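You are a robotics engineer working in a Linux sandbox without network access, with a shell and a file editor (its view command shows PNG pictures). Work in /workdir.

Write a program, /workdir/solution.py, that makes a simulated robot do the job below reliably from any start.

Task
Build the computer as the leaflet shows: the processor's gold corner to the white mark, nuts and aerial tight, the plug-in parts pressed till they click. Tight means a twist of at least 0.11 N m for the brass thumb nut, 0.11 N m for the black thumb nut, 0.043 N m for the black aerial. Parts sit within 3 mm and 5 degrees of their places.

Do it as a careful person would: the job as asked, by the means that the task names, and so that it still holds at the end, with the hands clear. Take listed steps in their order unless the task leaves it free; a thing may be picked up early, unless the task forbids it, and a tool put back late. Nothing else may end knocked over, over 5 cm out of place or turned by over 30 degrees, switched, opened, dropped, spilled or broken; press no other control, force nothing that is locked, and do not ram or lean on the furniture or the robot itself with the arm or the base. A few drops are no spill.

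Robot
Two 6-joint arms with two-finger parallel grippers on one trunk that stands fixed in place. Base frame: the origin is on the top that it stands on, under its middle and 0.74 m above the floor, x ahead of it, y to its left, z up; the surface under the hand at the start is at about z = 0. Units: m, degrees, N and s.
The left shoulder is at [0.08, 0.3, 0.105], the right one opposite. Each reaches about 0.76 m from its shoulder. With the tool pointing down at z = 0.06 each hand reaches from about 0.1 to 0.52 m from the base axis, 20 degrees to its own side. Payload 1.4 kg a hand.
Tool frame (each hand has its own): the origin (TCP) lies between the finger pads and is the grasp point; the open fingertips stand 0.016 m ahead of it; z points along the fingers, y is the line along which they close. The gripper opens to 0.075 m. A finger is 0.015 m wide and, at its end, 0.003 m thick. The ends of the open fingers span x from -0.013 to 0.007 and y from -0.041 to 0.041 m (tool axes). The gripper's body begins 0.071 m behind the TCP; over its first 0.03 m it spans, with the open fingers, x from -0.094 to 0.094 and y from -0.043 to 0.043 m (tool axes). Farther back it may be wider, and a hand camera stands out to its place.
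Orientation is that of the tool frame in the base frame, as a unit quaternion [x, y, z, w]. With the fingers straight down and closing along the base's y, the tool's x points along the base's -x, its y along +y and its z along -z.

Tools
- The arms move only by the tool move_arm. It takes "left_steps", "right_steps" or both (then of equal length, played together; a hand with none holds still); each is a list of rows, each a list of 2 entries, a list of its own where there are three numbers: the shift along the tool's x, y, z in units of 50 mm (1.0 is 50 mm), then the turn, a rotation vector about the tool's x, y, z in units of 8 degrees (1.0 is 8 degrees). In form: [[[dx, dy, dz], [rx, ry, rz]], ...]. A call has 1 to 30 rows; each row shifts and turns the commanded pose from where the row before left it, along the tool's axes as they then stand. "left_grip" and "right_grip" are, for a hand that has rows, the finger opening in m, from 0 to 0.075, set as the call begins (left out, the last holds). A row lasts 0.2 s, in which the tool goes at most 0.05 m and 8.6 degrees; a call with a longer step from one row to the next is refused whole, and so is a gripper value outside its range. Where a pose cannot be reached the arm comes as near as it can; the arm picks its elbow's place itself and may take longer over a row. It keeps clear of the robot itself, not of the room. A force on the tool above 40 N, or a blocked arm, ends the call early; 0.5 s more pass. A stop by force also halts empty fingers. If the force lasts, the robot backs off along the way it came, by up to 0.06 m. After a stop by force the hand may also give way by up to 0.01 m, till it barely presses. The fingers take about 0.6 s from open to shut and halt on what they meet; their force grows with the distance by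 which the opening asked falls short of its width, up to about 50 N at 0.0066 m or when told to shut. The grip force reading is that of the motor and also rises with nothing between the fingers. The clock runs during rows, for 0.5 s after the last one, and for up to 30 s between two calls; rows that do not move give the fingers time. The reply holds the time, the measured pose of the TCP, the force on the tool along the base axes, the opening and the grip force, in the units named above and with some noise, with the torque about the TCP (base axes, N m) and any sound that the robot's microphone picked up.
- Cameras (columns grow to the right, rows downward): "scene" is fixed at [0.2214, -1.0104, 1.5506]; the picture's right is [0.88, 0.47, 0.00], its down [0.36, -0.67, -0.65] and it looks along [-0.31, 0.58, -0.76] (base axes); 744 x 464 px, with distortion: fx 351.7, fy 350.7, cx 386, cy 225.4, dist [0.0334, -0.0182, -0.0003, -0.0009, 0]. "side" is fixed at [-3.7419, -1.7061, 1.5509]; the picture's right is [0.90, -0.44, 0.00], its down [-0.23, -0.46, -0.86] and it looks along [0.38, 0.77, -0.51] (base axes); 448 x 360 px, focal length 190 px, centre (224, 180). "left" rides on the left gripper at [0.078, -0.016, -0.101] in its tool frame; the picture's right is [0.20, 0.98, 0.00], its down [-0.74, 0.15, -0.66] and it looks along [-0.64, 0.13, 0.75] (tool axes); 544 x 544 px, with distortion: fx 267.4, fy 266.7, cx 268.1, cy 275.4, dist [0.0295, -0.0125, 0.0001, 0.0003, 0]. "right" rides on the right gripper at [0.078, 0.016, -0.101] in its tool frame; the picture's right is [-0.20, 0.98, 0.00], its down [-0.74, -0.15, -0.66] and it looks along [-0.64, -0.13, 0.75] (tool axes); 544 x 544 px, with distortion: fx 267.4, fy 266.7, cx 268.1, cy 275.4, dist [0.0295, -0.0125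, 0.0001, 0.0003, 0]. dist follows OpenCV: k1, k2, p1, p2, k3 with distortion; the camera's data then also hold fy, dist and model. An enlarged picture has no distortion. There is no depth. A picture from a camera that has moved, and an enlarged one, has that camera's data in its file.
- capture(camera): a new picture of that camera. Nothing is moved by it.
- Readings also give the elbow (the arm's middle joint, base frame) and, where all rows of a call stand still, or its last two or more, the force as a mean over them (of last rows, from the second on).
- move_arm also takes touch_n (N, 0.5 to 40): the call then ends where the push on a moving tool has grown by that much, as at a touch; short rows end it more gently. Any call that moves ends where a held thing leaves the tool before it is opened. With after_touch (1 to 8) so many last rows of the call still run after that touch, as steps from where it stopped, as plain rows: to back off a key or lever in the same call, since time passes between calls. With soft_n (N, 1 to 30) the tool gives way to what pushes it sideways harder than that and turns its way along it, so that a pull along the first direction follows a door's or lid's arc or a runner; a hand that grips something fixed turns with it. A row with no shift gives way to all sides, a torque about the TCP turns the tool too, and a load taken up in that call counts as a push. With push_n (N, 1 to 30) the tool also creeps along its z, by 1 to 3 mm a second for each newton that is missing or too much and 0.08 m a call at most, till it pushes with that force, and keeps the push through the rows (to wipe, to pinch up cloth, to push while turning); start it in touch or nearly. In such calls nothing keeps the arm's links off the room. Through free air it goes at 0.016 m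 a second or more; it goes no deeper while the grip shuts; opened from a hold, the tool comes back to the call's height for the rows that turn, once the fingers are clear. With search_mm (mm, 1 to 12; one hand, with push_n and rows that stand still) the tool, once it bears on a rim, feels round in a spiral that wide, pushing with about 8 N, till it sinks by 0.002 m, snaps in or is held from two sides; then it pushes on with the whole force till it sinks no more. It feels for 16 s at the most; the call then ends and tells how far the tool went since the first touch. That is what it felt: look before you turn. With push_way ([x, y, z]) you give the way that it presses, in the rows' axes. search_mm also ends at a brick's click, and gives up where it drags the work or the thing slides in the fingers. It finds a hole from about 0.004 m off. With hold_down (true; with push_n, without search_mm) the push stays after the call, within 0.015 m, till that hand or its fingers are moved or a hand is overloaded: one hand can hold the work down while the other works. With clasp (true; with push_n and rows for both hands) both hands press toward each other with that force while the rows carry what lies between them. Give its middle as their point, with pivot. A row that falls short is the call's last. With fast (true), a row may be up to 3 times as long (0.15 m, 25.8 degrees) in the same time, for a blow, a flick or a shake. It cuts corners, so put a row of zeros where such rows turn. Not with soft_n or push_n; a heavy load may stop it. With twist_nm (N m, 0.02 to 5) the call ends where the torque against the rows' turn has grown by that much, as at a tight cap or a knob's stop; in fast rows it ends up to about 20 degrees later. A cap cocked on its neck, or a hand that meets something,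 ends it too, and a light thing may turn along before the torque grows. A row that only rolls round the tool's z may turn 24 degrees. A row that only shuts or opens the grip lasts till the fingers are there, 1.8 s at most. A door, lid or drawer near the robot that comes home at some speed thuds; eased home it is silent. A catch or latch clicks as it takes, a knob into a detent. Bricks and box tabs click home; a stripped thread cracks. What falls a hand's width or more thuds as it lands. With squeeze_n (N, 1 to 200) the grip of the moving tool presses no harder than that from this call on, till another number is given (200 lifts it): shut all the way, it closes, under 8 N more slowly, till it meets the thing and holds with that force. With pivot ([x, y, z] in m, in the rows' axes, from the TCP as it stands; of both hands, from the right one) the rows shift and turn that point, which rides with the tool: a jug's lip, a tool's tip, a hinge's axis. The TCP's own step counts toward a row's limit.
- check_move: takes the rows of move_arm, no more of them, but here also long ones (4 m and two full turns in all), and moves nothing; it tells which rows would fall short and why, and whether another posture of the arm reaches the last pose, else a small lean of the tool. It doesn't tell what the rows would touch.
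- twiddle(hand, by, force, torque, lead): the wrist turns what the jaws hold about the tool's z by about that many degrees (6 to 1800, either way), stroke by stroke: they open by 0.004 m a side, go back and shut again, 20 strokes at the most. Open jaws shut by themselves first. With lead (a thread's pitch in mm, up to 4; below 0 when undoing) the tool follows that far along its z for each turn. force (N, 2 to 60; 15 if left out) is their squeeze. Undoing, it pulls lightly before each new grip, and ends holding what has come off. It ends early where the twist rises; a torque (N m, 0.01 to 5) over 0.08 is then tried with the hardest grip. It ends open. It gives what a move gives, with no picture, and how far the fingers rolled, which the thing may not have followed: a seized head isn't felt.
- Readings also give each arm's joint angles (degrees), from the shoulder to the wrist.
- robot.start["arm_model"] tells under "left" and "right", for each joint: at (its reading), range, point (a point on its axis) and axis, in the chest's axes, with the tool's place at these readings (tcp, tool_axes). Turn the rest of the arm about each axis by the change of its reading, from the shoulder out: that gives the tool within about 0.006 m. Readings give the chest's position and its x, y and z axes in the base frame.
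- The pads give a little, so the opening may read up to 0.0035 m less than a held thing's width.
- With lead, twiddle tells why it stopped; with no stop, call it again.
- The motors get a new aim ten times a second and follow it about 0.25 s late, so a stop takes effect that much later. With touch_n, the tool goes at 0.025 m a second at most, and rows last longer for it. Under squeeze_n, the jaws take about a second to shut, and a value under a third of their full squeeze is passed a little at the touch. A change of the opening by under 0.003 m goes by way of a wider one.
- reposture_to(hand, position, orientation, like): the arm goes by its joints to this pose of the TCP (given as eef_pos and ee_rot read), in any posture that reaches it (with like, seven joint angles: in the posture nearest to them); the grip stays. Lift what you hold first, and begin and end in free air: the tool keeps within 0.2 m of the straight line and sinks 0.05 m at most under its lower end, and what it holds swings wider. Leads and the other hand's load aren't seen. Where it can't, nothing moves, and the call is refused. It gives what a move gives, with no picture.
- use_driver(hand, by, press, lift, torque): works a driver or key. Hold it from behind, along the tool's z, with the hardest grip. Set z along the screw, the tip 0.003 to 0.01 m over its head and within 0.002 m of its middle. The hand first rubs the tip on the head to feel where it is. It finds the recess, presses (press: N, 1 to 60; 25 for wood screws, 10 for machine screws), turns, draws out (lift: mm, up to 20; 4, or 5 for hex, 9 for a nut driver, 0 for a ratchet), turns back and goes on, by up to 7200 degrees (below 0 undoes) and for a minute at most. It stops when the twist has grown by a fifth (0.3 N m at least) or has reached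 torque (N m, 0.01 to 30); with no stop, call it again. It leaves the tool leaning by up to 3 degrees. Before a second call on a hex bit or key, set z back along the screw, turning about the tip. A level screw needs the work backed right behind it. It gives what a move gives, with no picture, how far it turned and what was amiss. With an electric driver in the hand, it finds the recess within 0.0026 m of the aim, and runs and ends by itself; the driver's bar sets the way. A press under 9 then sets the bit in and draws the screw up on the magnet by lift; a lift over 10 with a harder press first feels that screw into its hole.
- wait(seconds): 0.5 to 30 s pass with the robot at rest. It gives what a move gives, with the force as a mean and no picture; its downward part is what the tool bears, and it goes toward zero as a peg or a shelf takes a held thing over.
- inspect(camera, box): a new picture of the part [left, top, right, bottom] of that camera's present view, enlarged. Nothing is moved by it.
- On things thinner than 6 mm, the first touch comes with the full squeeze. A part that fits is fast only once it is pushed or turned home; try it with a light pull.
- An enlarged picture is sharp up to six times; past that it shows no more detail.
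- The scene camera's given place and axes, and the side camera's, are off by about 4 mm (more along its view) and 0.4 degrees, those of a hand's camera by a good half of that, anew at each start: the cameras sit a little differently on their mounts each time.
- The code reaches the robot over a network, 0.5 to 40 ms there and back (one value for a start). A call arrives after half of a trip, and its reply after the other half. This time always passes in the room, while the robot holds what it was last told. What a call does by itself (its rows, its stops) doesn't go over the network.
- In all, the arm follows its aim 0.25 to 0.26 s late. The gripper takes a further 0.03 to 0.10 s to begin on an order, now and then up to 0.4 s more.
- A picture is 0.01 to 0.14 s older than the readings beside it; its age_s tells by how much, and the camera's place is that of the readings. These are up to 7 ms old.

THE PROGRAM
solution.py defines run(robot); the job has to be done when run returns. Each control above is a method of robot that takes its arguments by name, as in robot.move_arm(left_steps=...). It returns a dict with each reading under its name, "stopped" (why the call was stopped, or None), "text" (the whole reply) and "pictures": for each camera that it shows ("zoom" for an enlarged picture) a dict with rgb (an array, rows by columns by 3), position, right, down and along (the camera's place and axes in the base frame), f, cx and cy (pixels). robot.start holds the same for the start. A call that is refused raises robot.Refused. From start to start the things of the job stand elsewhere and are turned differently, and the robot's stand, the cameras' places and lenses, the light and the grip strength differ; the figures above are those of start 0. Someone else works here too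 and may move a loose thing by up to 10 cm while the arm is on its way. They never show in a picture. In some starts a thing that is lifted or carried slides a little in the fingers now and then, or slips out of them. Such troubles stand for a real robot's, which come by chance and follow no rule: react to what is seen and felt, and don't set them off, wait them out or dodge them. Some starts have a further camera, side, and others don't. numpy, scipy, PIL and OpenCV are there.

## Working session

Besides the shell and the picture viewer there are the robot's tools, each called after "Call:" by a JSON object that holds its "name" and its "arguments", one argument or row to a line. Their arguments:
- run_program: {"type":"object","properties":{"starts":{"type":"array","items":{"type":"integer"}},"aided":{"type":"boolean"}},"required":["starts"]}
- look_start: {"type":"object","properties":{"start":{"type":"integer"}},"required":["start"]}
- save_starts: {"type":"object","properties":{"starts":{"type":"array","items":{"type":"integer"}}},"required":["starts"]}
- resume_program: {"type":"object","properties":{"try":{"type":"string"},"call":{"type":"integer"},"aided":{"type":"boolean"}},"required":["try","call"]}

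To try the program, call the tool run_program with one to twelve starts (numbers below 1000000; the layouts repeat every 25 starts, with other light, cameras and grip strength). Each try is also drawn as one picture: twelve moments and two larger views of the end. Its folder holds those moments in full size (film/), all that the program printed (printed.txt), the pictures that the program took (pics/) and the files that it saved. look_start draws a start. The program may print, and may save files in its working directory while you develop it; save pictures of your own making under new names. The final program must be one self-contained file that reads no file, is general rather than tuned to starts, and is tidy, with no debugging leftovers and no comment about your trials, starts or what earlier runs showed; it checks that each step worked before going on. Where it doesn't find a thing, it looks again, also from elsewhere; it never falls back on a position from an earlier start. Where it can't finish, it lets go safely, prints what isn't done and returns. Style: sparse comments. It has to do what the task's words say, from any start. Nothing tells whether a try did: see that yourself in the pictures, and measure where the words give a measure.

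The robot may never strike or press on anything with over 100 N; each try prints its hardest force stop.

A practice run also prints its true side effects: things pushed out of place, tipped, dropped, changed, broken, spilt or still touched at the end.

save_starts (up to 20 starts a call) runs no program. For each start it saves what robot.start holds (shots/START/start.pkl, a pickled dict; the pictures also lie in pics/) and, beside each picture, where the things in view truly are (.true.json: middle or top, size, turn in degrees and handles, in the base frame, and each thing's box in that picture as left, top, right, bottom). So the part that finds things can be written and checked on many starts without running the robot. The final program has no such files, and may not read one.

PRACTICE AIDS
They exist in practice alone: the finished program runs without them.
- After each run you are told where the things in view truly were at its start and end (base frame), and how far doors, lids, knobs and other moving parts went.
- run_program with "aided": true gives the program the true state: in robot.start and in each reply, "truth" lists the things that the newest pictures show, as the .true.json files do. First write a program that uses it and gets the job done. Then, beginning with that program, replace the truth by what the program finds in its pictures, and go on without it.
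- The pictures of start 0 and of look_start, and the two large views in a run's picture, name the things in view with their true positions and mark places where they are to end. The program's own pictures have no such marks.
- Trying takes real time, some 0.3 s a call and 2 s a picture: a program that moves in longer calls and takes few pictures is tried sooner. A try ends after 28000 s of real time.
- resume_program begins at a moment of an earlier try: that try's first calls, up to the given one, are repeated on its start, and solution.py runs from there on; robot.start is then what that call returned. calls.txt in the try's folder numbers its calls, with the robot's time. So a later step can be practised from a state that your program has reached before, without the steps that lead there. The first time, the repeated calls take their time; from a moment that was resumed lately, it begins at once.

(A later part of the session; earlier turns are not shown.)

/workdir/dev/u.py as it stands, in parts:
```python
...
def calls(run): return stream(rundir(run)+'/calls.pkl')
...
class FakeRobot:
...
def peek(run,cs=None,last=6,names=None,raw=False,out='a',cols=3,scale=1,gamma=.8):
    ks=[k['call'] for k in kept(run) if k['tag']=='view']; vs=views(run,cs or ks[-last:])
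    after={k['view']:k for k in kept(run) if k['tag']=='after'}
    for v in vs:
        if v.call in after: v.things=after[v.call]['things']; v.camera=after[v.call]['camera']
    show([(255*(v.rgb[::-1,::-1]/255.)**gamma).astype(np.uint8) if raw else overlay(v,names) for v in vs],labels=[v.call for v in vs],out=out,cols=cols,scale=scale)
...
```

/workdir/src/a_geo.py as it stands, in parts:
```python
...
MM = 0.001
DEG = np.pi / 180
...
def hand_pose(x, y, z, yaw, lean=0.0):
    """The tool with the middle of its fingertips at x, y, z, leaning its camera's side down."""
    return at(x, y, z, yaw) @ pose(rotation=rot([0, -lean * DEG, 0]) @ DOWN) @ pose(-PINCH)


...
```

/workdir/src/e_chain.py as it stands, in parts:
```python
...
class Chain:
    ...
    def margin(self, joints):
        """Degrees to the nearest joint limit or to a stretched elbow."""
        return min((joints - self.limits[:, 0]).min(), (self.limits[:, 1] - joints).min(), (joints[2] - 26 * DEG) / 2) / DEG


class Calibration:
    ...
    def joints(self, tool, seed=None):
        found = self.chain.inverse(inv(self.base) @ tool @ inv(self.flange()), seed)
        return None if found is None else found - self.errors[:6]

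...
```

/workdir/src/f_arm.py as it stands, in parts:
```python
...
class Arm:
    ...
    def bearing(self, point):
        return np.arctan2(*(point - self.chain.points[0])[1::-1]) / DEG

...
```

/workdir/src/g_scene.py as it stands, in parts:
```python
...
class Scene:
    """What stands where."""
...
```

```bash
cd /workdir && cat runs/014_start0/log.txt | tail -50 && ./py <<'E'
C=calls('014_start0')
for c in C[-3:]:
    for t in c[3].get('truth') or []: print(c[0],t)
print(C[-2][3]['text'])
E
```

```text
[0] ===== survey
[48] ===== main board
[48] grip main board (72 8 22 0 0 -90) (6.64 41.32 66.53 73.27 87.94 -79.73) (36.7 45.44 60.39 75.02 87.39 -51.97)
[50] spot main board 0.96 0.79 (0.59 0.8 0.27 0.2 -0.43 0)
[55] at grip (0.55 -0.14 -0.25)
[56] shut 23.8 (-0.03 -0.39 -0.37 -0.33 -0.11 -0.01)
[57] lifted (2 0.21 -2.89) (0.1 -0.6 -3)
[59] held 0.96 0.77 (-0.23 0.15 0.56 -0.24 -0.09 0.03)
[59] base 0.89 0.66 (-0.55 1.69 1.15 0.09 0.01 0.81)
[59] held 0.96 0.78 (0 0.01 0 0 0 0)
[59] base 0.9 0.68 (-0.14 0.2 -0.22 0.13 0.11 -0.03)
[60] lower 28 (1.89 0.26 -1.85 0.43 0.14 -0.25) (2.5 -2.3 -2.2)
[61] lower 25 (1.3 -0.33 -1.71 0.1 -0.35 0) (3.1 -1.7 -2.3)
[62] lower 23 (1.07 -0.15 -0.11 0.02 -0.27 0) (3.3 -2.3 -1.4)
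[63] held 0.96 0.78 (0.01 0.01 -0.05 0 0.01 0.01)
[63] base 0.97 0.76 (0.19 0.23 2.08 0.26 -0.15 0.21)
[63] held 0.96 0.78 (0 0 0 0 0 0)
[63] base 0.97 0.78 (0.17 0.25 0.58 0.09 -0.16 0.04)
[64] lower 21.0 (0.18 0.02 -0.18 0.1 -0.01 0.09) (-0.7 2 -2.8)
[65] lower 19.5 (1.21 -0.99 0.74 -0.15 -0.09 0.17) (2.5 -2.2 -1.1)
[66] lower 18.0 (0.04 -0.49 -0.78 0.01 0.07 0.09) (2.7 -1.1 -1.6)
[67] sink 14 (-0.93 -0.56 13.9 0.01 0.23 0.08) (1.8 -1.5 -2.1)
[68] sink 8.5 (-1.55 0.56 13.41 0.01 0.07 0.25) (4.4 -2.8 0.5)
[69] sink 0 (-2.68 1.22 12.54 -0.15 -0.09 0.25) (4.1 -2.4 3.4)
[70] sink -3 (-3.31 1.49 12.17 -0.23 -0.34 0.09) (4.6 -2.5 5.2)
[71] sink -6 (-3.37 1.46 11.88 -0.31 -0.42 0.18) (4.4 -2.2 5.9)
[72] held 0.95 0.77 (0.07 0 -0.05 -0.43 -0.34 0.05)
[72] base 0.94 0.78 (0.88 -0.56 -1.44 -0.02 0.09 -0.05)
[72] held 0.95 0.77 (0.01 0 -0.02 -0.01 0 0)
[72] base 0.94 0.77 (-0.07 -0.08 -0.2 -0.01 0.08 -0.01)
[72] seated (-4.18 2.25 13.87 0.21 -0.01 0.29)
[76] check main board 0.73 0.75 (-4.52 2.76 13.5 -2.52 2.06 0.32)
74 {'name': 'main board', 'centre': [0.346, 0.058, 0.06], 'size': [0.17, 0.17, 0.056], 'yaw': -90.0, 'tilt': 3, 'foot_top_z': [0.026, 0.095]}
74 {'name': 'processor', 'centre': [0.291, 0.465, 0.018], 'size': [0.038, 0.038, 0.004], 'yaw': -21.0, 'tilt': 0, 'foot_top_z': [0.016, 0.02]}
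74 {'name': 'heat sink', 'centre': [0.16, 0.122, 0.02], 'size': [0.056, 0.106, 0.039], 'yaw': -23.0, 'tilt': 0, 'foot_top_z': [0.0, 0.039]}
74 {'name': 'power supply', 'centre': [0.234, -0.243, 0.023], 'size': [0.055, 0.095, 0.045], 'yaw': 27.0, 'tilt': 0, 'foot_top_z': [0.0, 0.045]}
74 {'name': 'brass thumb nut', 'centre': [0.149, -0.248, 0.008], 'size': [0.021, 0.021, 0.015], 'yaw': -68.0, 'tilt': 0, 'foot_top_z': [0.0, 0.015]}
74 {'name': 'black thumb nut', 'centre': [0.193, -0.345, 0.008], 'size': [0.021, 0.021, 0.015], 'yaw': -112.0, 'tilt': 0, 'foot_top_z': [0.0, 0.015]}
74 {'name': 'memory stick', 'centre': [0.404, -0.196, 0.025], 'size': [0.007, 0.133, 0.034], 'yaw': -93.0, 'tilt': 0, 'foot_top_z': [0.008, 0.042]}
74 {'name': 'disk drive', 'centre': [0.464, -0.304, 0.058], 'size': [0.07, 0.01, 0.1], 'yaw': -93.0, 'tilt': 0, 'foot_top_z': [0.008, 0.108]}
74 {'name': 'brass thumb nut', 'centre': [0.114, -0.368, 0.008], 'size': [0.021, 0.021, 0.015], 'yaw': -119.0, 'tilt': 0, 'foot_top_z': [0.0, 0.015]}
74 {'name': 'black thumb nut', 'centre': [0.268, -0.382, 0.008], 'size': [0.021, 0.021, 0.015], 'yaw': -112.0, 'tilt': 0, 'foot_top_z': [0.0, 0.015]}
74 {'name': 'memory stick', 'centre': [0.402, -0.232, 0.025], 'size': [0.007, 0.133, 0.034], 'yaw': -93.0, 'tilt': 0, 'foot_top_z': [0.008, 0.042]}
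74 {'name': 'disk drive', 'centre': [0.422, -0.301, 0.058], 'size': [0.07, 0.01, 0.1], 'yaw': -93.0, 'tilt': 0, 'foot_top_z': [0.008, 0.108]}
74 {'name': 'cooling fan', 'centre': [0.246, 0.332, 0.008], 'size': [0.056, 0.056, 0.015], 'yaw': -88.0, 'tilt': 0, 'foot_top_z': [0.0, 0.015]}
74 {'name': 'network card', 'centre': [0.374, -0.298, 0.039], 'size': [0.094, 0.015, 0.062], 'yaw': -93.0, 'tilt': 3, 'foot_top_z': [0.007, 0.07]}
74 {'name': 'black aerial', 'centre': [0.333, -0.32, 0.058], 'size': [0.014, 0.014, 0.1], 'yaw': -93.0, 'tilt': 0, 'foot_top_z': [0.008, 0.108]}
74 {'name': 'computer frame', 'centre': [0.35, 0.0, 0.016], 'size': [0.3, 0.2, 0.032], 'yaw': -90.0, 'tilt': 0, 'foot_top_z': [0.0, 0.032]}
75 {'name': 'main board', 'centre': [0.346, 0.058, 0.06], 'size': [0.17, 0.17, 0.056], 'yaw': -90.0, 'tilt': 3, 'foot_top_z': [0.026, 0.095]}
75 {'name': 'processor', 'centre': [0.291, 0.465, 0.018], 'size': [0.038, 0.038, 0.004], 'yaw': -21.0, 'tilt': 0, 'foot_top_z': [0.016, 0.02]}
75 {'name': 'heat sink', 'centre': [0.16, 0.122, 0.02], 'size': [0.056, 0.106, 0.039], 'yaw': -23.0, 'tilt': 0, 'foot_top_z': [0.0, 0.039]}
75 {'name': 'power supply', 'centre': [0.234, -0.243, 0.023], 'size': [0.055, 0.095, 0.045], 'yaw': 27.0, 'tilt': 0, 'foot_top_z': [0.0, 0.045]}
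75 {'name': 'brass thumb nut', 'centre': [0.149, -0.248, 0.008], 'size': [0.021, 0.021, 0.015], 'yaw': -68.0, 'tilt': 0, 'foot_top_z': [0.0, 0.015]}
75 {'name': 'black thumb nut', 'centre': [0.193, -0.345, 0.008], 'size': [0.021, 0.021, 0.015], 'yaw': -112.0, 'tilt': 0, 'foot_top_z': [0.0, 0.015]}
75 {'name': 'memory stick', 'centre': [0.404, -0.196, 0.025], 'size': [0.007, 0.133, 0.034], 'yaw': -93.0, 'tilt': 0, 'foot_top_z': [0.008, 0.042]}
75 {'name': 'disk drive', 'centre': [0.464, -0.304, 0.058], 'size': [0.07, 0.01, 0.1], 'yaw': -93.0, 'tilt': 0, 'foot_top_z': [0.008, 0.108]}
75 {'name': 'brass thumb nut', 'centre': [0.114, -0.368, 0.008], 'size': [0.021, 0.021, 0.015], 'yaw': -119.0, 'tilt': 0, 'foot_top_z': [0.0, 0.015]}
75 {'name': 'black thumb nut', 'centre': [0.268, -0.382, 0.008], 'size': [0.021, 0.021, 0.015], 'yaw': -112.0, 'tilt': 0, 'foot_top_z': [0.0, 0.015]}
75 {'name': 'memory stick', 'centre': [0.402, -0.232, 0.025], 'size': [0.007, 0.133, 0.034], 'yaw': -93.0, 'tilt': 0, 'foot_top_z': [0.008, 0.042]}
75 {'name': 'disk drive', 'centre': [0.422, -0.301, 0.058], 'size': [0.07, 0.01, 0.1], 'yaw': -93.0, 'tilt': 0, 'foot_top_z': [0.008, 0.108]}
75 {'name': 'cooling fan', 'centre': [0.246, 0.332, 0.008], 'size': [0.056, 0.056, 0.015], 'yaw': -88.0, 'tilt': 0, 'foot_top_z': [0.0, 0.015]}
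75 {'name': 'network card', 'centre': [0.374, -0.298, 0.039], 'size': [0.094, 0.015, 0.062], 'yaw': -93.0, 'tilt': 3, 'foot_top_z': [0.007, 0.07]}
75 {'name': 'black aerial', 'centre': [0.333, -0.32, 0.058], 'size': [0.014, 0.014, 0.1], 'yaw': -93.0, 'tilt': 0, 'foot_top_z': [0.008, 0.108]}
75 {'name': 'computer frame', 'centre': [0.35, 0.0, 0.016], 'size': [0.3, 0.2, 0.032], 'yaw': -90.0, 'tilt': 0, 'foot_top_z': [0.0, 0.032]}
76 {'name': 'main board', 'centre': [0.346, 0.058, 0.06], 'size': [0.17, 0.17, 0.056], 'yaw': -90.0, 'tilt': 3, 'foot_top_z': [0.026, 0.095]}
76 {'name': 'processor', 'centre': [0.291, 0.465, 0.018], 'size': [0.038, 0.038, 0.004], 'yaw': -21.0, 'tilt': 0, 'foot_top_z': [0.016, 0.02]}
76 {'name': 'heat sink', 'centre': [0.16, 0.122, 0.02], 'size': [0.056, 0.106, 0.039], 'yaw': -23.0, 'tilt': 0, 'foot_top_z': [0.0, 0.039]}
76 {'name': 'power supply', 'centre': [0.234, -0.243, 0.023], 'size': [0.055, 0.095, 0.045], 'yaw': 27.0, 'tilt': 0, 'foot_top_z': [0.0, 0.045]}
76 {'name': 'brass thumb nut', 'centre': [0.149, -0.248, 0.008], 'size': [0.021, 0.021, 0.015], 'yaw': -68.0, 'tilt': 0, 'foot_top_z': [0.0, 0.015]}
76 {'name': 'black thumb nut', 'centre': [0.193, -0.345, 0.008], 'size': [0.021, 0.021, 0.015], 'yaw': -112.0, 'tilt': 0, 'foot_top_z': [0.0, 0.015]}
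76 {'name': 'memory stick', 'centre': [0.404, -0.196, 0.025], 'size': [0.007, 0.133, 0.034], 'yaw': -93.0, 'tilt': 0, 'foot_top_z': [0.008, 0.042]}
76 {'name': 'disk drive', 'centre': [0.464, -0.304, 0.058], 'size': [0.07, 0.01, 0.1], 'yaw': -93.0, 'tilt': 0, 'foot_top_z': [0.008, 0.108]}
76 {'name': 'brass thumb nut', 'centre': [0.114, -0.368, 0.008], 'size': [0.021, 0.021, 0.015], 'yaw': -119.0, 'tilt': 0, 'foot_top_z': [0.0, 0.015]}
76 {'name': 'black thumb nut', 'centre': [0.268, -0.382, 0.008], 'size': [0.021, 0.021, 0.015], 'yaw': -112.0, 'tilt': 0, 'foot_top_z': [0.0, 0.015]}
76 {'name': 'memory stick', 'centre': [0.402, -0.232, 0.025], 'size': [0.007, 0.133, 0.034], 'yaw': -93.0, 'tilt': 0, 'foot_top_z': [0.008, 0.042]}
76 {'name': 'disk drive', 'centre': [0.422, -0.301, 0.058], 'size': [0.07, 0.01, 0.1], 'yaw': -93.0, 'tilt': 0, 'foot_top_z': [0.008, 0.108]}
76 {'name': 'cooling fan', 'centre': [0.246, 0.332, 0.008], 'size': [0.056, 0.056, 0.015], 'yaw': -88.0, 'tilt': 0, 'foot_top_z': [0.0, 0.015]}
76 {'name': 'network card', 'centre': [0.374, -0.298, 0.039], 'size': [0.094, 0.015, 0.062], 'yaw': -93.0, 'tilt': 3, 'foot_top_z': [0.007, 0.07]}
76 {'name': 'black aerial', 'centre': [0.333, -0.32, 0.058], 'size': [0.014, 0.014, 0.1], 'yaw': -93.0, 'tilt': 0, 'foot_top_z': [0.008, 0.108]}
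76 {'name': 'computer frame', 'centre': [0.35, 0.0, 0.016], 'size': [0.3, 0.2, 0.032], 'yaw': -90.0, 'tilt': 0, 'foot_top_z': [0.0, 0.032]}
t: 151.9
left_eef_pos: [0.4168, 0.0667, 0.0962]
left_ee_rot: [0.691, 0.722, -0.019, 0.012]
left_contact_force: [-3.0, 1.8, -2.1]
left_mean force: [-3.5, 2.47, -1.89]
left_ft_torque: [0.0, -0.05, -0.03]
left_opening: 0.0338
left_finger_force: 0.0
left_joint angles: [36.8, 42.9, 0.0, 51.8, 84.2, 87.7, -50.6]
left_elbow: [0.2201, 0.1801, 0.299]
right_eef_pos: [0.2164, -0.4246, 0.2101]
right_ee_rot: [0.343, 0.935, -0.026, 0.089]
right_contact_force: [0.1, -0.6, -0.1]
right_mean force: [-0.32, -0.27, 0.1]
right_ft_torque: [0.01, -0.02, 0.03]
right_opening: 0.075
right_finger_force: 0.0
right_joint angles: [-39.2, -12.3, 0.0, 94.8, 86.8, 89.6, 1.2]
right_elbow: [0.032, -0.2771, 0.3629]
left joints allow a turn about the tool's z of: [60.0, -30.0]
chest position: [0.0001, 0.0, 0.1049]
chest axes: [[1.0, 0.0, 0.0], [0.0, 1.0, 0.0], [0.0, 0.0, 1.0]]
```

```bash
cd /workdir && ./py <<'E'
peek('014_start0',raw=True,last=6)
E
```

```text
(no output)
```

View /workdir/tmp/a.png

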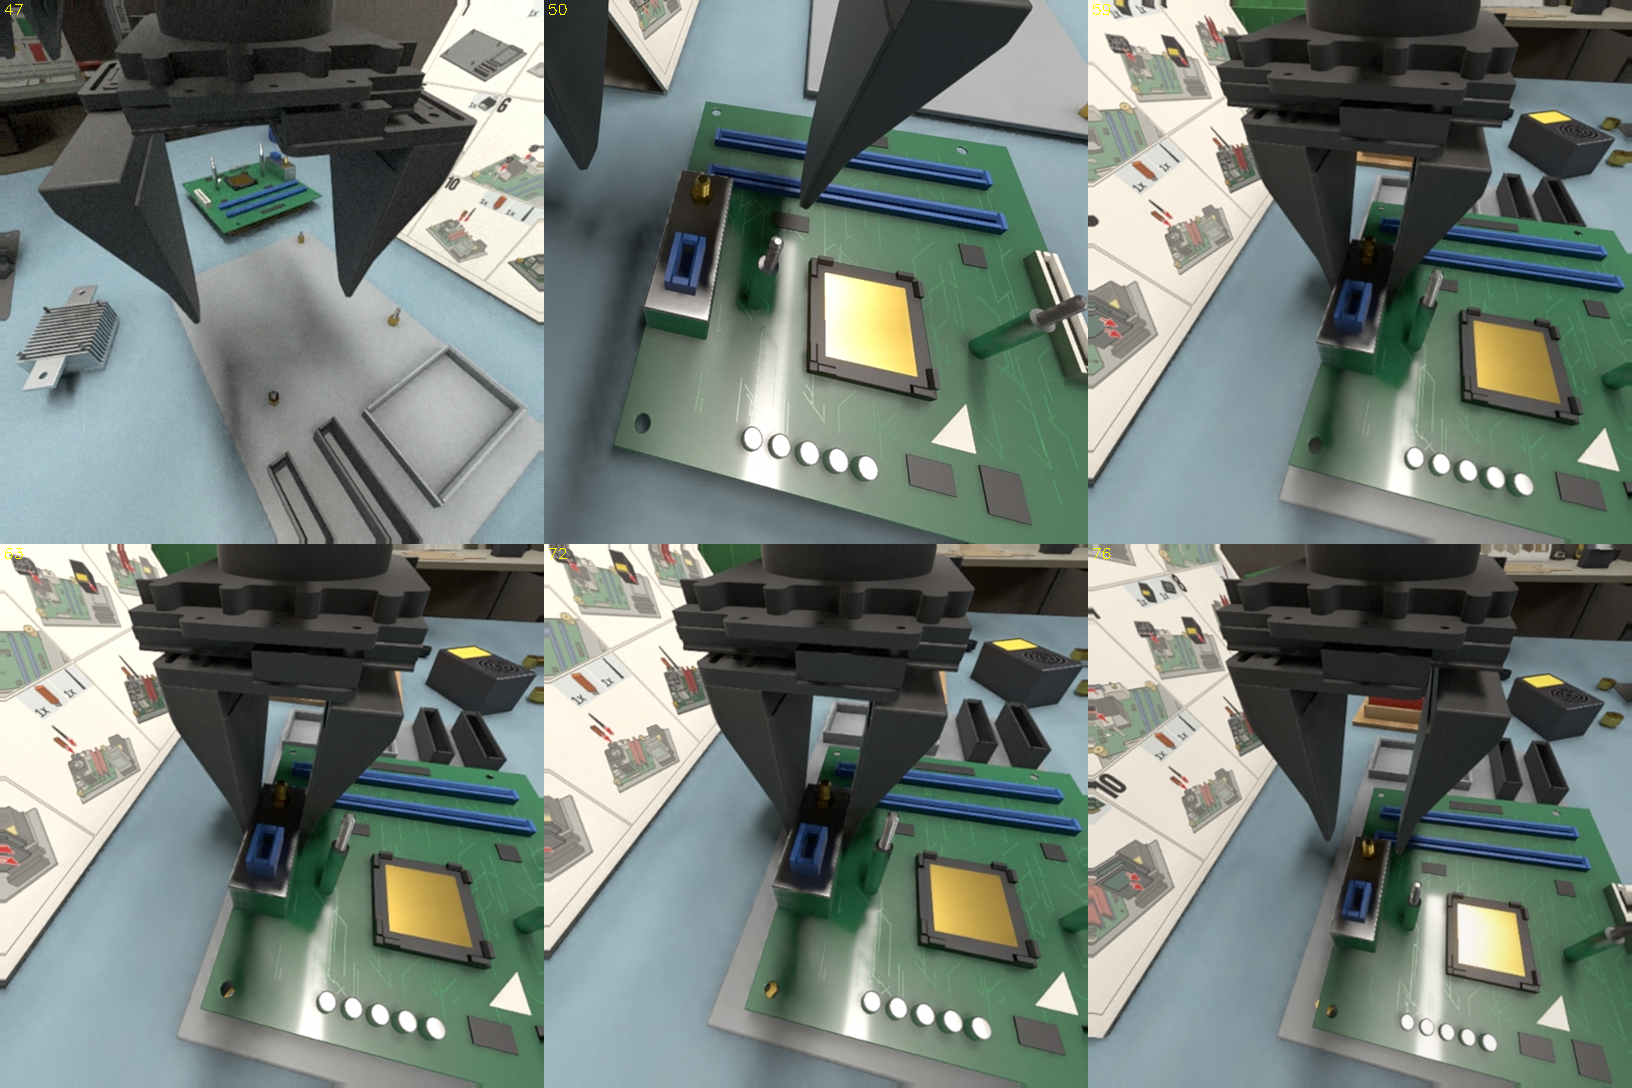

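```bash
cd /workdir && ls -la --time-style=full-iso runs/014_start0 | head -20; tail -30 runs/014_start0/calls.txt | cut -c1-100; ./py <<'E'
sc=Scene(FakeRobot(1))
for nm,arm,(x,y,z) in (('B',sc.right,(427,-22,32)),('A',sc.right,(273,132,32)),('p1',sc.right,(307,83,71)),('p2',sc.left,(393,83,71)),('aer',sc.left,(422,53,112)),('usb',sc.left,(422,85,85))):
    for dz in (0,15,30):
        out=[]
        for lean in (0,3,6,10,15):
            j=arm.calibration.joints(hand_pose(x,y,z+dz,arm.bearing(np.array([x,y,z])*MM),lean))
            out.append(None if j is None else (round(arm.chain.margin(j),1),(j[1:4]/DEG).round().tolist()))
        print(nm,dz,out)
print(sc.left.chain.limits/DEG)
E
```

```text
total 1672
drwxr-xr-x  4 agent agent    4096 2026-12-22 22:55:49.762171807 +0000 .
drwxr-xr-x 25 agent agent    4096 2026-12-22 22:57:01.618168580 +0000 ..
-rw-r--r--  1 agent agent  312440 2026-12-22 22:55:37.174172373 +0000 calls.pkl
-rw-r--r--  1 agent agent    1429 1970-01-01 00:00:00.000000000 +0000 calls.txt
drwxr-xr-x  2 agent agent    4096 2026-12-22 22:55:49.734171808 +0000 film
-rw-r--r--  1 agent agent 1195162 1970-01-01 00:00:00.000000000 +0000 film.png
-rw-r--r--  1 agent agent  110252 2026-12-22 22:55:37.302172367 +0000 keep.pkl
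-rw-r--r--  1 agent agent    1748 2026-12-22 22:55:37.298172367 +0000 log.txt
drwxr-xr-x  2 agent agent    4096 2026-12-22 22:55:37.147319432 +0000 pics
-rw-r--r--  1 agent agent      16 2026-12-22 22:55:37.302172367 +0000 printed.txt
-rw-r--r--  1 agent agent   60094 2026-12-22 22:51:42.661543952 +0000 solution.py
47 75.8 s capture
48 81.2 s move_arm
49 116.5 s move_arm
50 116.6 s inspect
51 117.8 s move_arm
52 119.7 s move_arm
53 121.1 s move_arm
54 122.2 s move_arm
55 123.3 s move_arm
56 125.1 s move_arm
57 127.6 s move_arm
58 131.7 s move_arm
59 131.7 s capture
60 133.0 s move_arm
61 134.1 s move_arm
62 135.2 s move_arm
63 135.3 s capture
64 136.6 s move_arm
65 137.7 s move_arm
66 138.8 s move_arm
67 140.2 s move_arm
68 141.7 s move_arm
69 143.7 s move_arm
70 145.0 s move_arm
71 146.3 s move_arm
72 146.4 s capture
73 148.1 s move_arm
74 149.8 s move_arm
75 151.9 s move_arm
76 152.0 s capture
B 0 [None, (np.float64(5.6), [58.0, 37.0, 82.0]), (np.float64(10.9), [52.0, 48.0, 75.0]), (np.float64(16.2), [46.0, 58.0, 66.0]), (np.float64(21.6), [40.0, 69.0, 57.0])]
B 15 [None, (np.float64(0.5), [60.0, 30.0, 87.0]), (np.float64(8.6), [53.0, 43.0, 79.0]), (np.float64(14.4), [46.0, 55.0, 70.0]), (np.float64(20.1), [40.0, 66.0, 60.0])]
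B 30 [None, None, (np.float64(4.8), [54.0, 37.0, 83.0]), (np.float64(12.3), [47.0, 51.0, 73.0]), (np.float64(18.4), [40.0, 63.0, 63.0])]
A 0 [None, None, (np.float64(0.5), [63.0, 27.0, 85.0]), (np.float64(9.6), [53.0, 45.0, 72.0]), (np.float64(16.6), [46.0, 59.0, 61.0])]
A 15 [None, None, None, (np.float64(7.1), [54.0, 40.0, 76.0]), (np.float64(14.8), [46.0, 56.0, 64.0])]
A 30 [None, None, None, (np.float64(3.9), [56.0, 34.0, 81.0]), (np.float64(12.8), [46.0, 52.0, 68.0])]
p1 0 [None, (np.float64(-8.0), [62.0, 19.0, 96.0]), (np.float64(4.0), [52.0, 38.0, 84.0]), (np.float64(12.5), [45.0, 51.0, 74.0]), (np.float64(18.5), [38.0, 63.0, 64.0])]
p1 15 [None, None, (np.float64(-1.8), [55.0, 30.0, 90.0]), (np.float64(9.4), [46.0, 46.0, 79.0]), (np.float64(16.5), [38.0, 59.0, 68.0])]
p1 30 [None, None, None, (np.float64(4.7), [48.0, 39.0, 83.0]), (np.float64(14.2), [39.0, 54.0, 72.0])]
p2 0 [(np.float64(7.8), [41.0, 60.0, 80.0]), (np.float64(12.8), [37.0, 65.0, 75.0]), (np.float64(17.6), [34.0, 71.0, 70.0]), (np.float64(23.8), [29.0, 77.0, 64.0]), (np.float64(29.5), [24.0, 85.0, 57.0])]
p2 15 [(np.float64(4.1), [41.0, 56.0, 84.0]), (np.float64(9.2), [37.0, 62.0, 79.0]), (np.float64(14.1), [34.0, 67.0, 74.0]), (np.float64(20.4), [29.0, 74.0, 68.0]), (np.float64(28.0), [24.0, 82.0, 60.0])]
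p2 30 [(np.float64(0.1), [42.0, 51.0, 88.0]), (np.float64(5.5), [38.0, 57.0, 83.0]), (np.float64(10.5), [34.0, 63.0, 77.0]), (np.float64(16.9), [29.0, 70.0, 71.0]), (np.float64(24.7), [24.0, 79.0, 63.0])]
aer 0 [None, None, (np.float64(-3.6), [50.0, 33.0, 92.0]), (np.float64(6.5), [42.0, 47.0, 81.0]), (np.float64(16.6), [35.0, 60.0, 71.0])]
aer 15 [None, None, None, (np.float64(1.6), [44.0, 40.0, 86.0]), (np.float64(12.5), [36.0, 55.0, 75.0])]
aer 30 [None, None, None, (np.float64(-4.8), [47.0, 31.0, 93.0]), (np.float64(8.1), [37.0, 49.0, 80.0])]
usb 0 [(np.float64(-2.3), [50.0, 40.0, 90.0]), (np.float64(4.3), [45.0, 49.0, 84.0]), (np.float64(10.1), [40.0, 56.0, 78.0]), (np.float64(17.3), [35.0, 65.0, 71.0]), (np.float64(24.0), [30.0, 74.0, 62.0])]
usb 15 [(np.float64(-7.8), [52.0, 33.0, 96.0]), (np.float64(-0.2), [46.0, 44.0, 88.0]), (np.float64(6.1), [41.0, 52.0, 82.0]), (np.float64(13.6), [36.0, 61.0, 74.0]), (np.float64(22.1), [30.0, 70.0, 66.0])]
usb 30 [None, (np.float64(-5.4), [48.0, 36.0, 93.0]), (np.float64(1.7), [43.0, 46.0, 86.0]), (np.float64(9.7), [36.0, 56.0, 78.0]), (np.float64(18.6), [30.0, 66.0, 69.0])]
[[-148.  173.]
 [ -88.  118.]
 [   2.  175.]
 [ -88.   88.]
 [   2.  178.]
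 [-118.  118.]]
```

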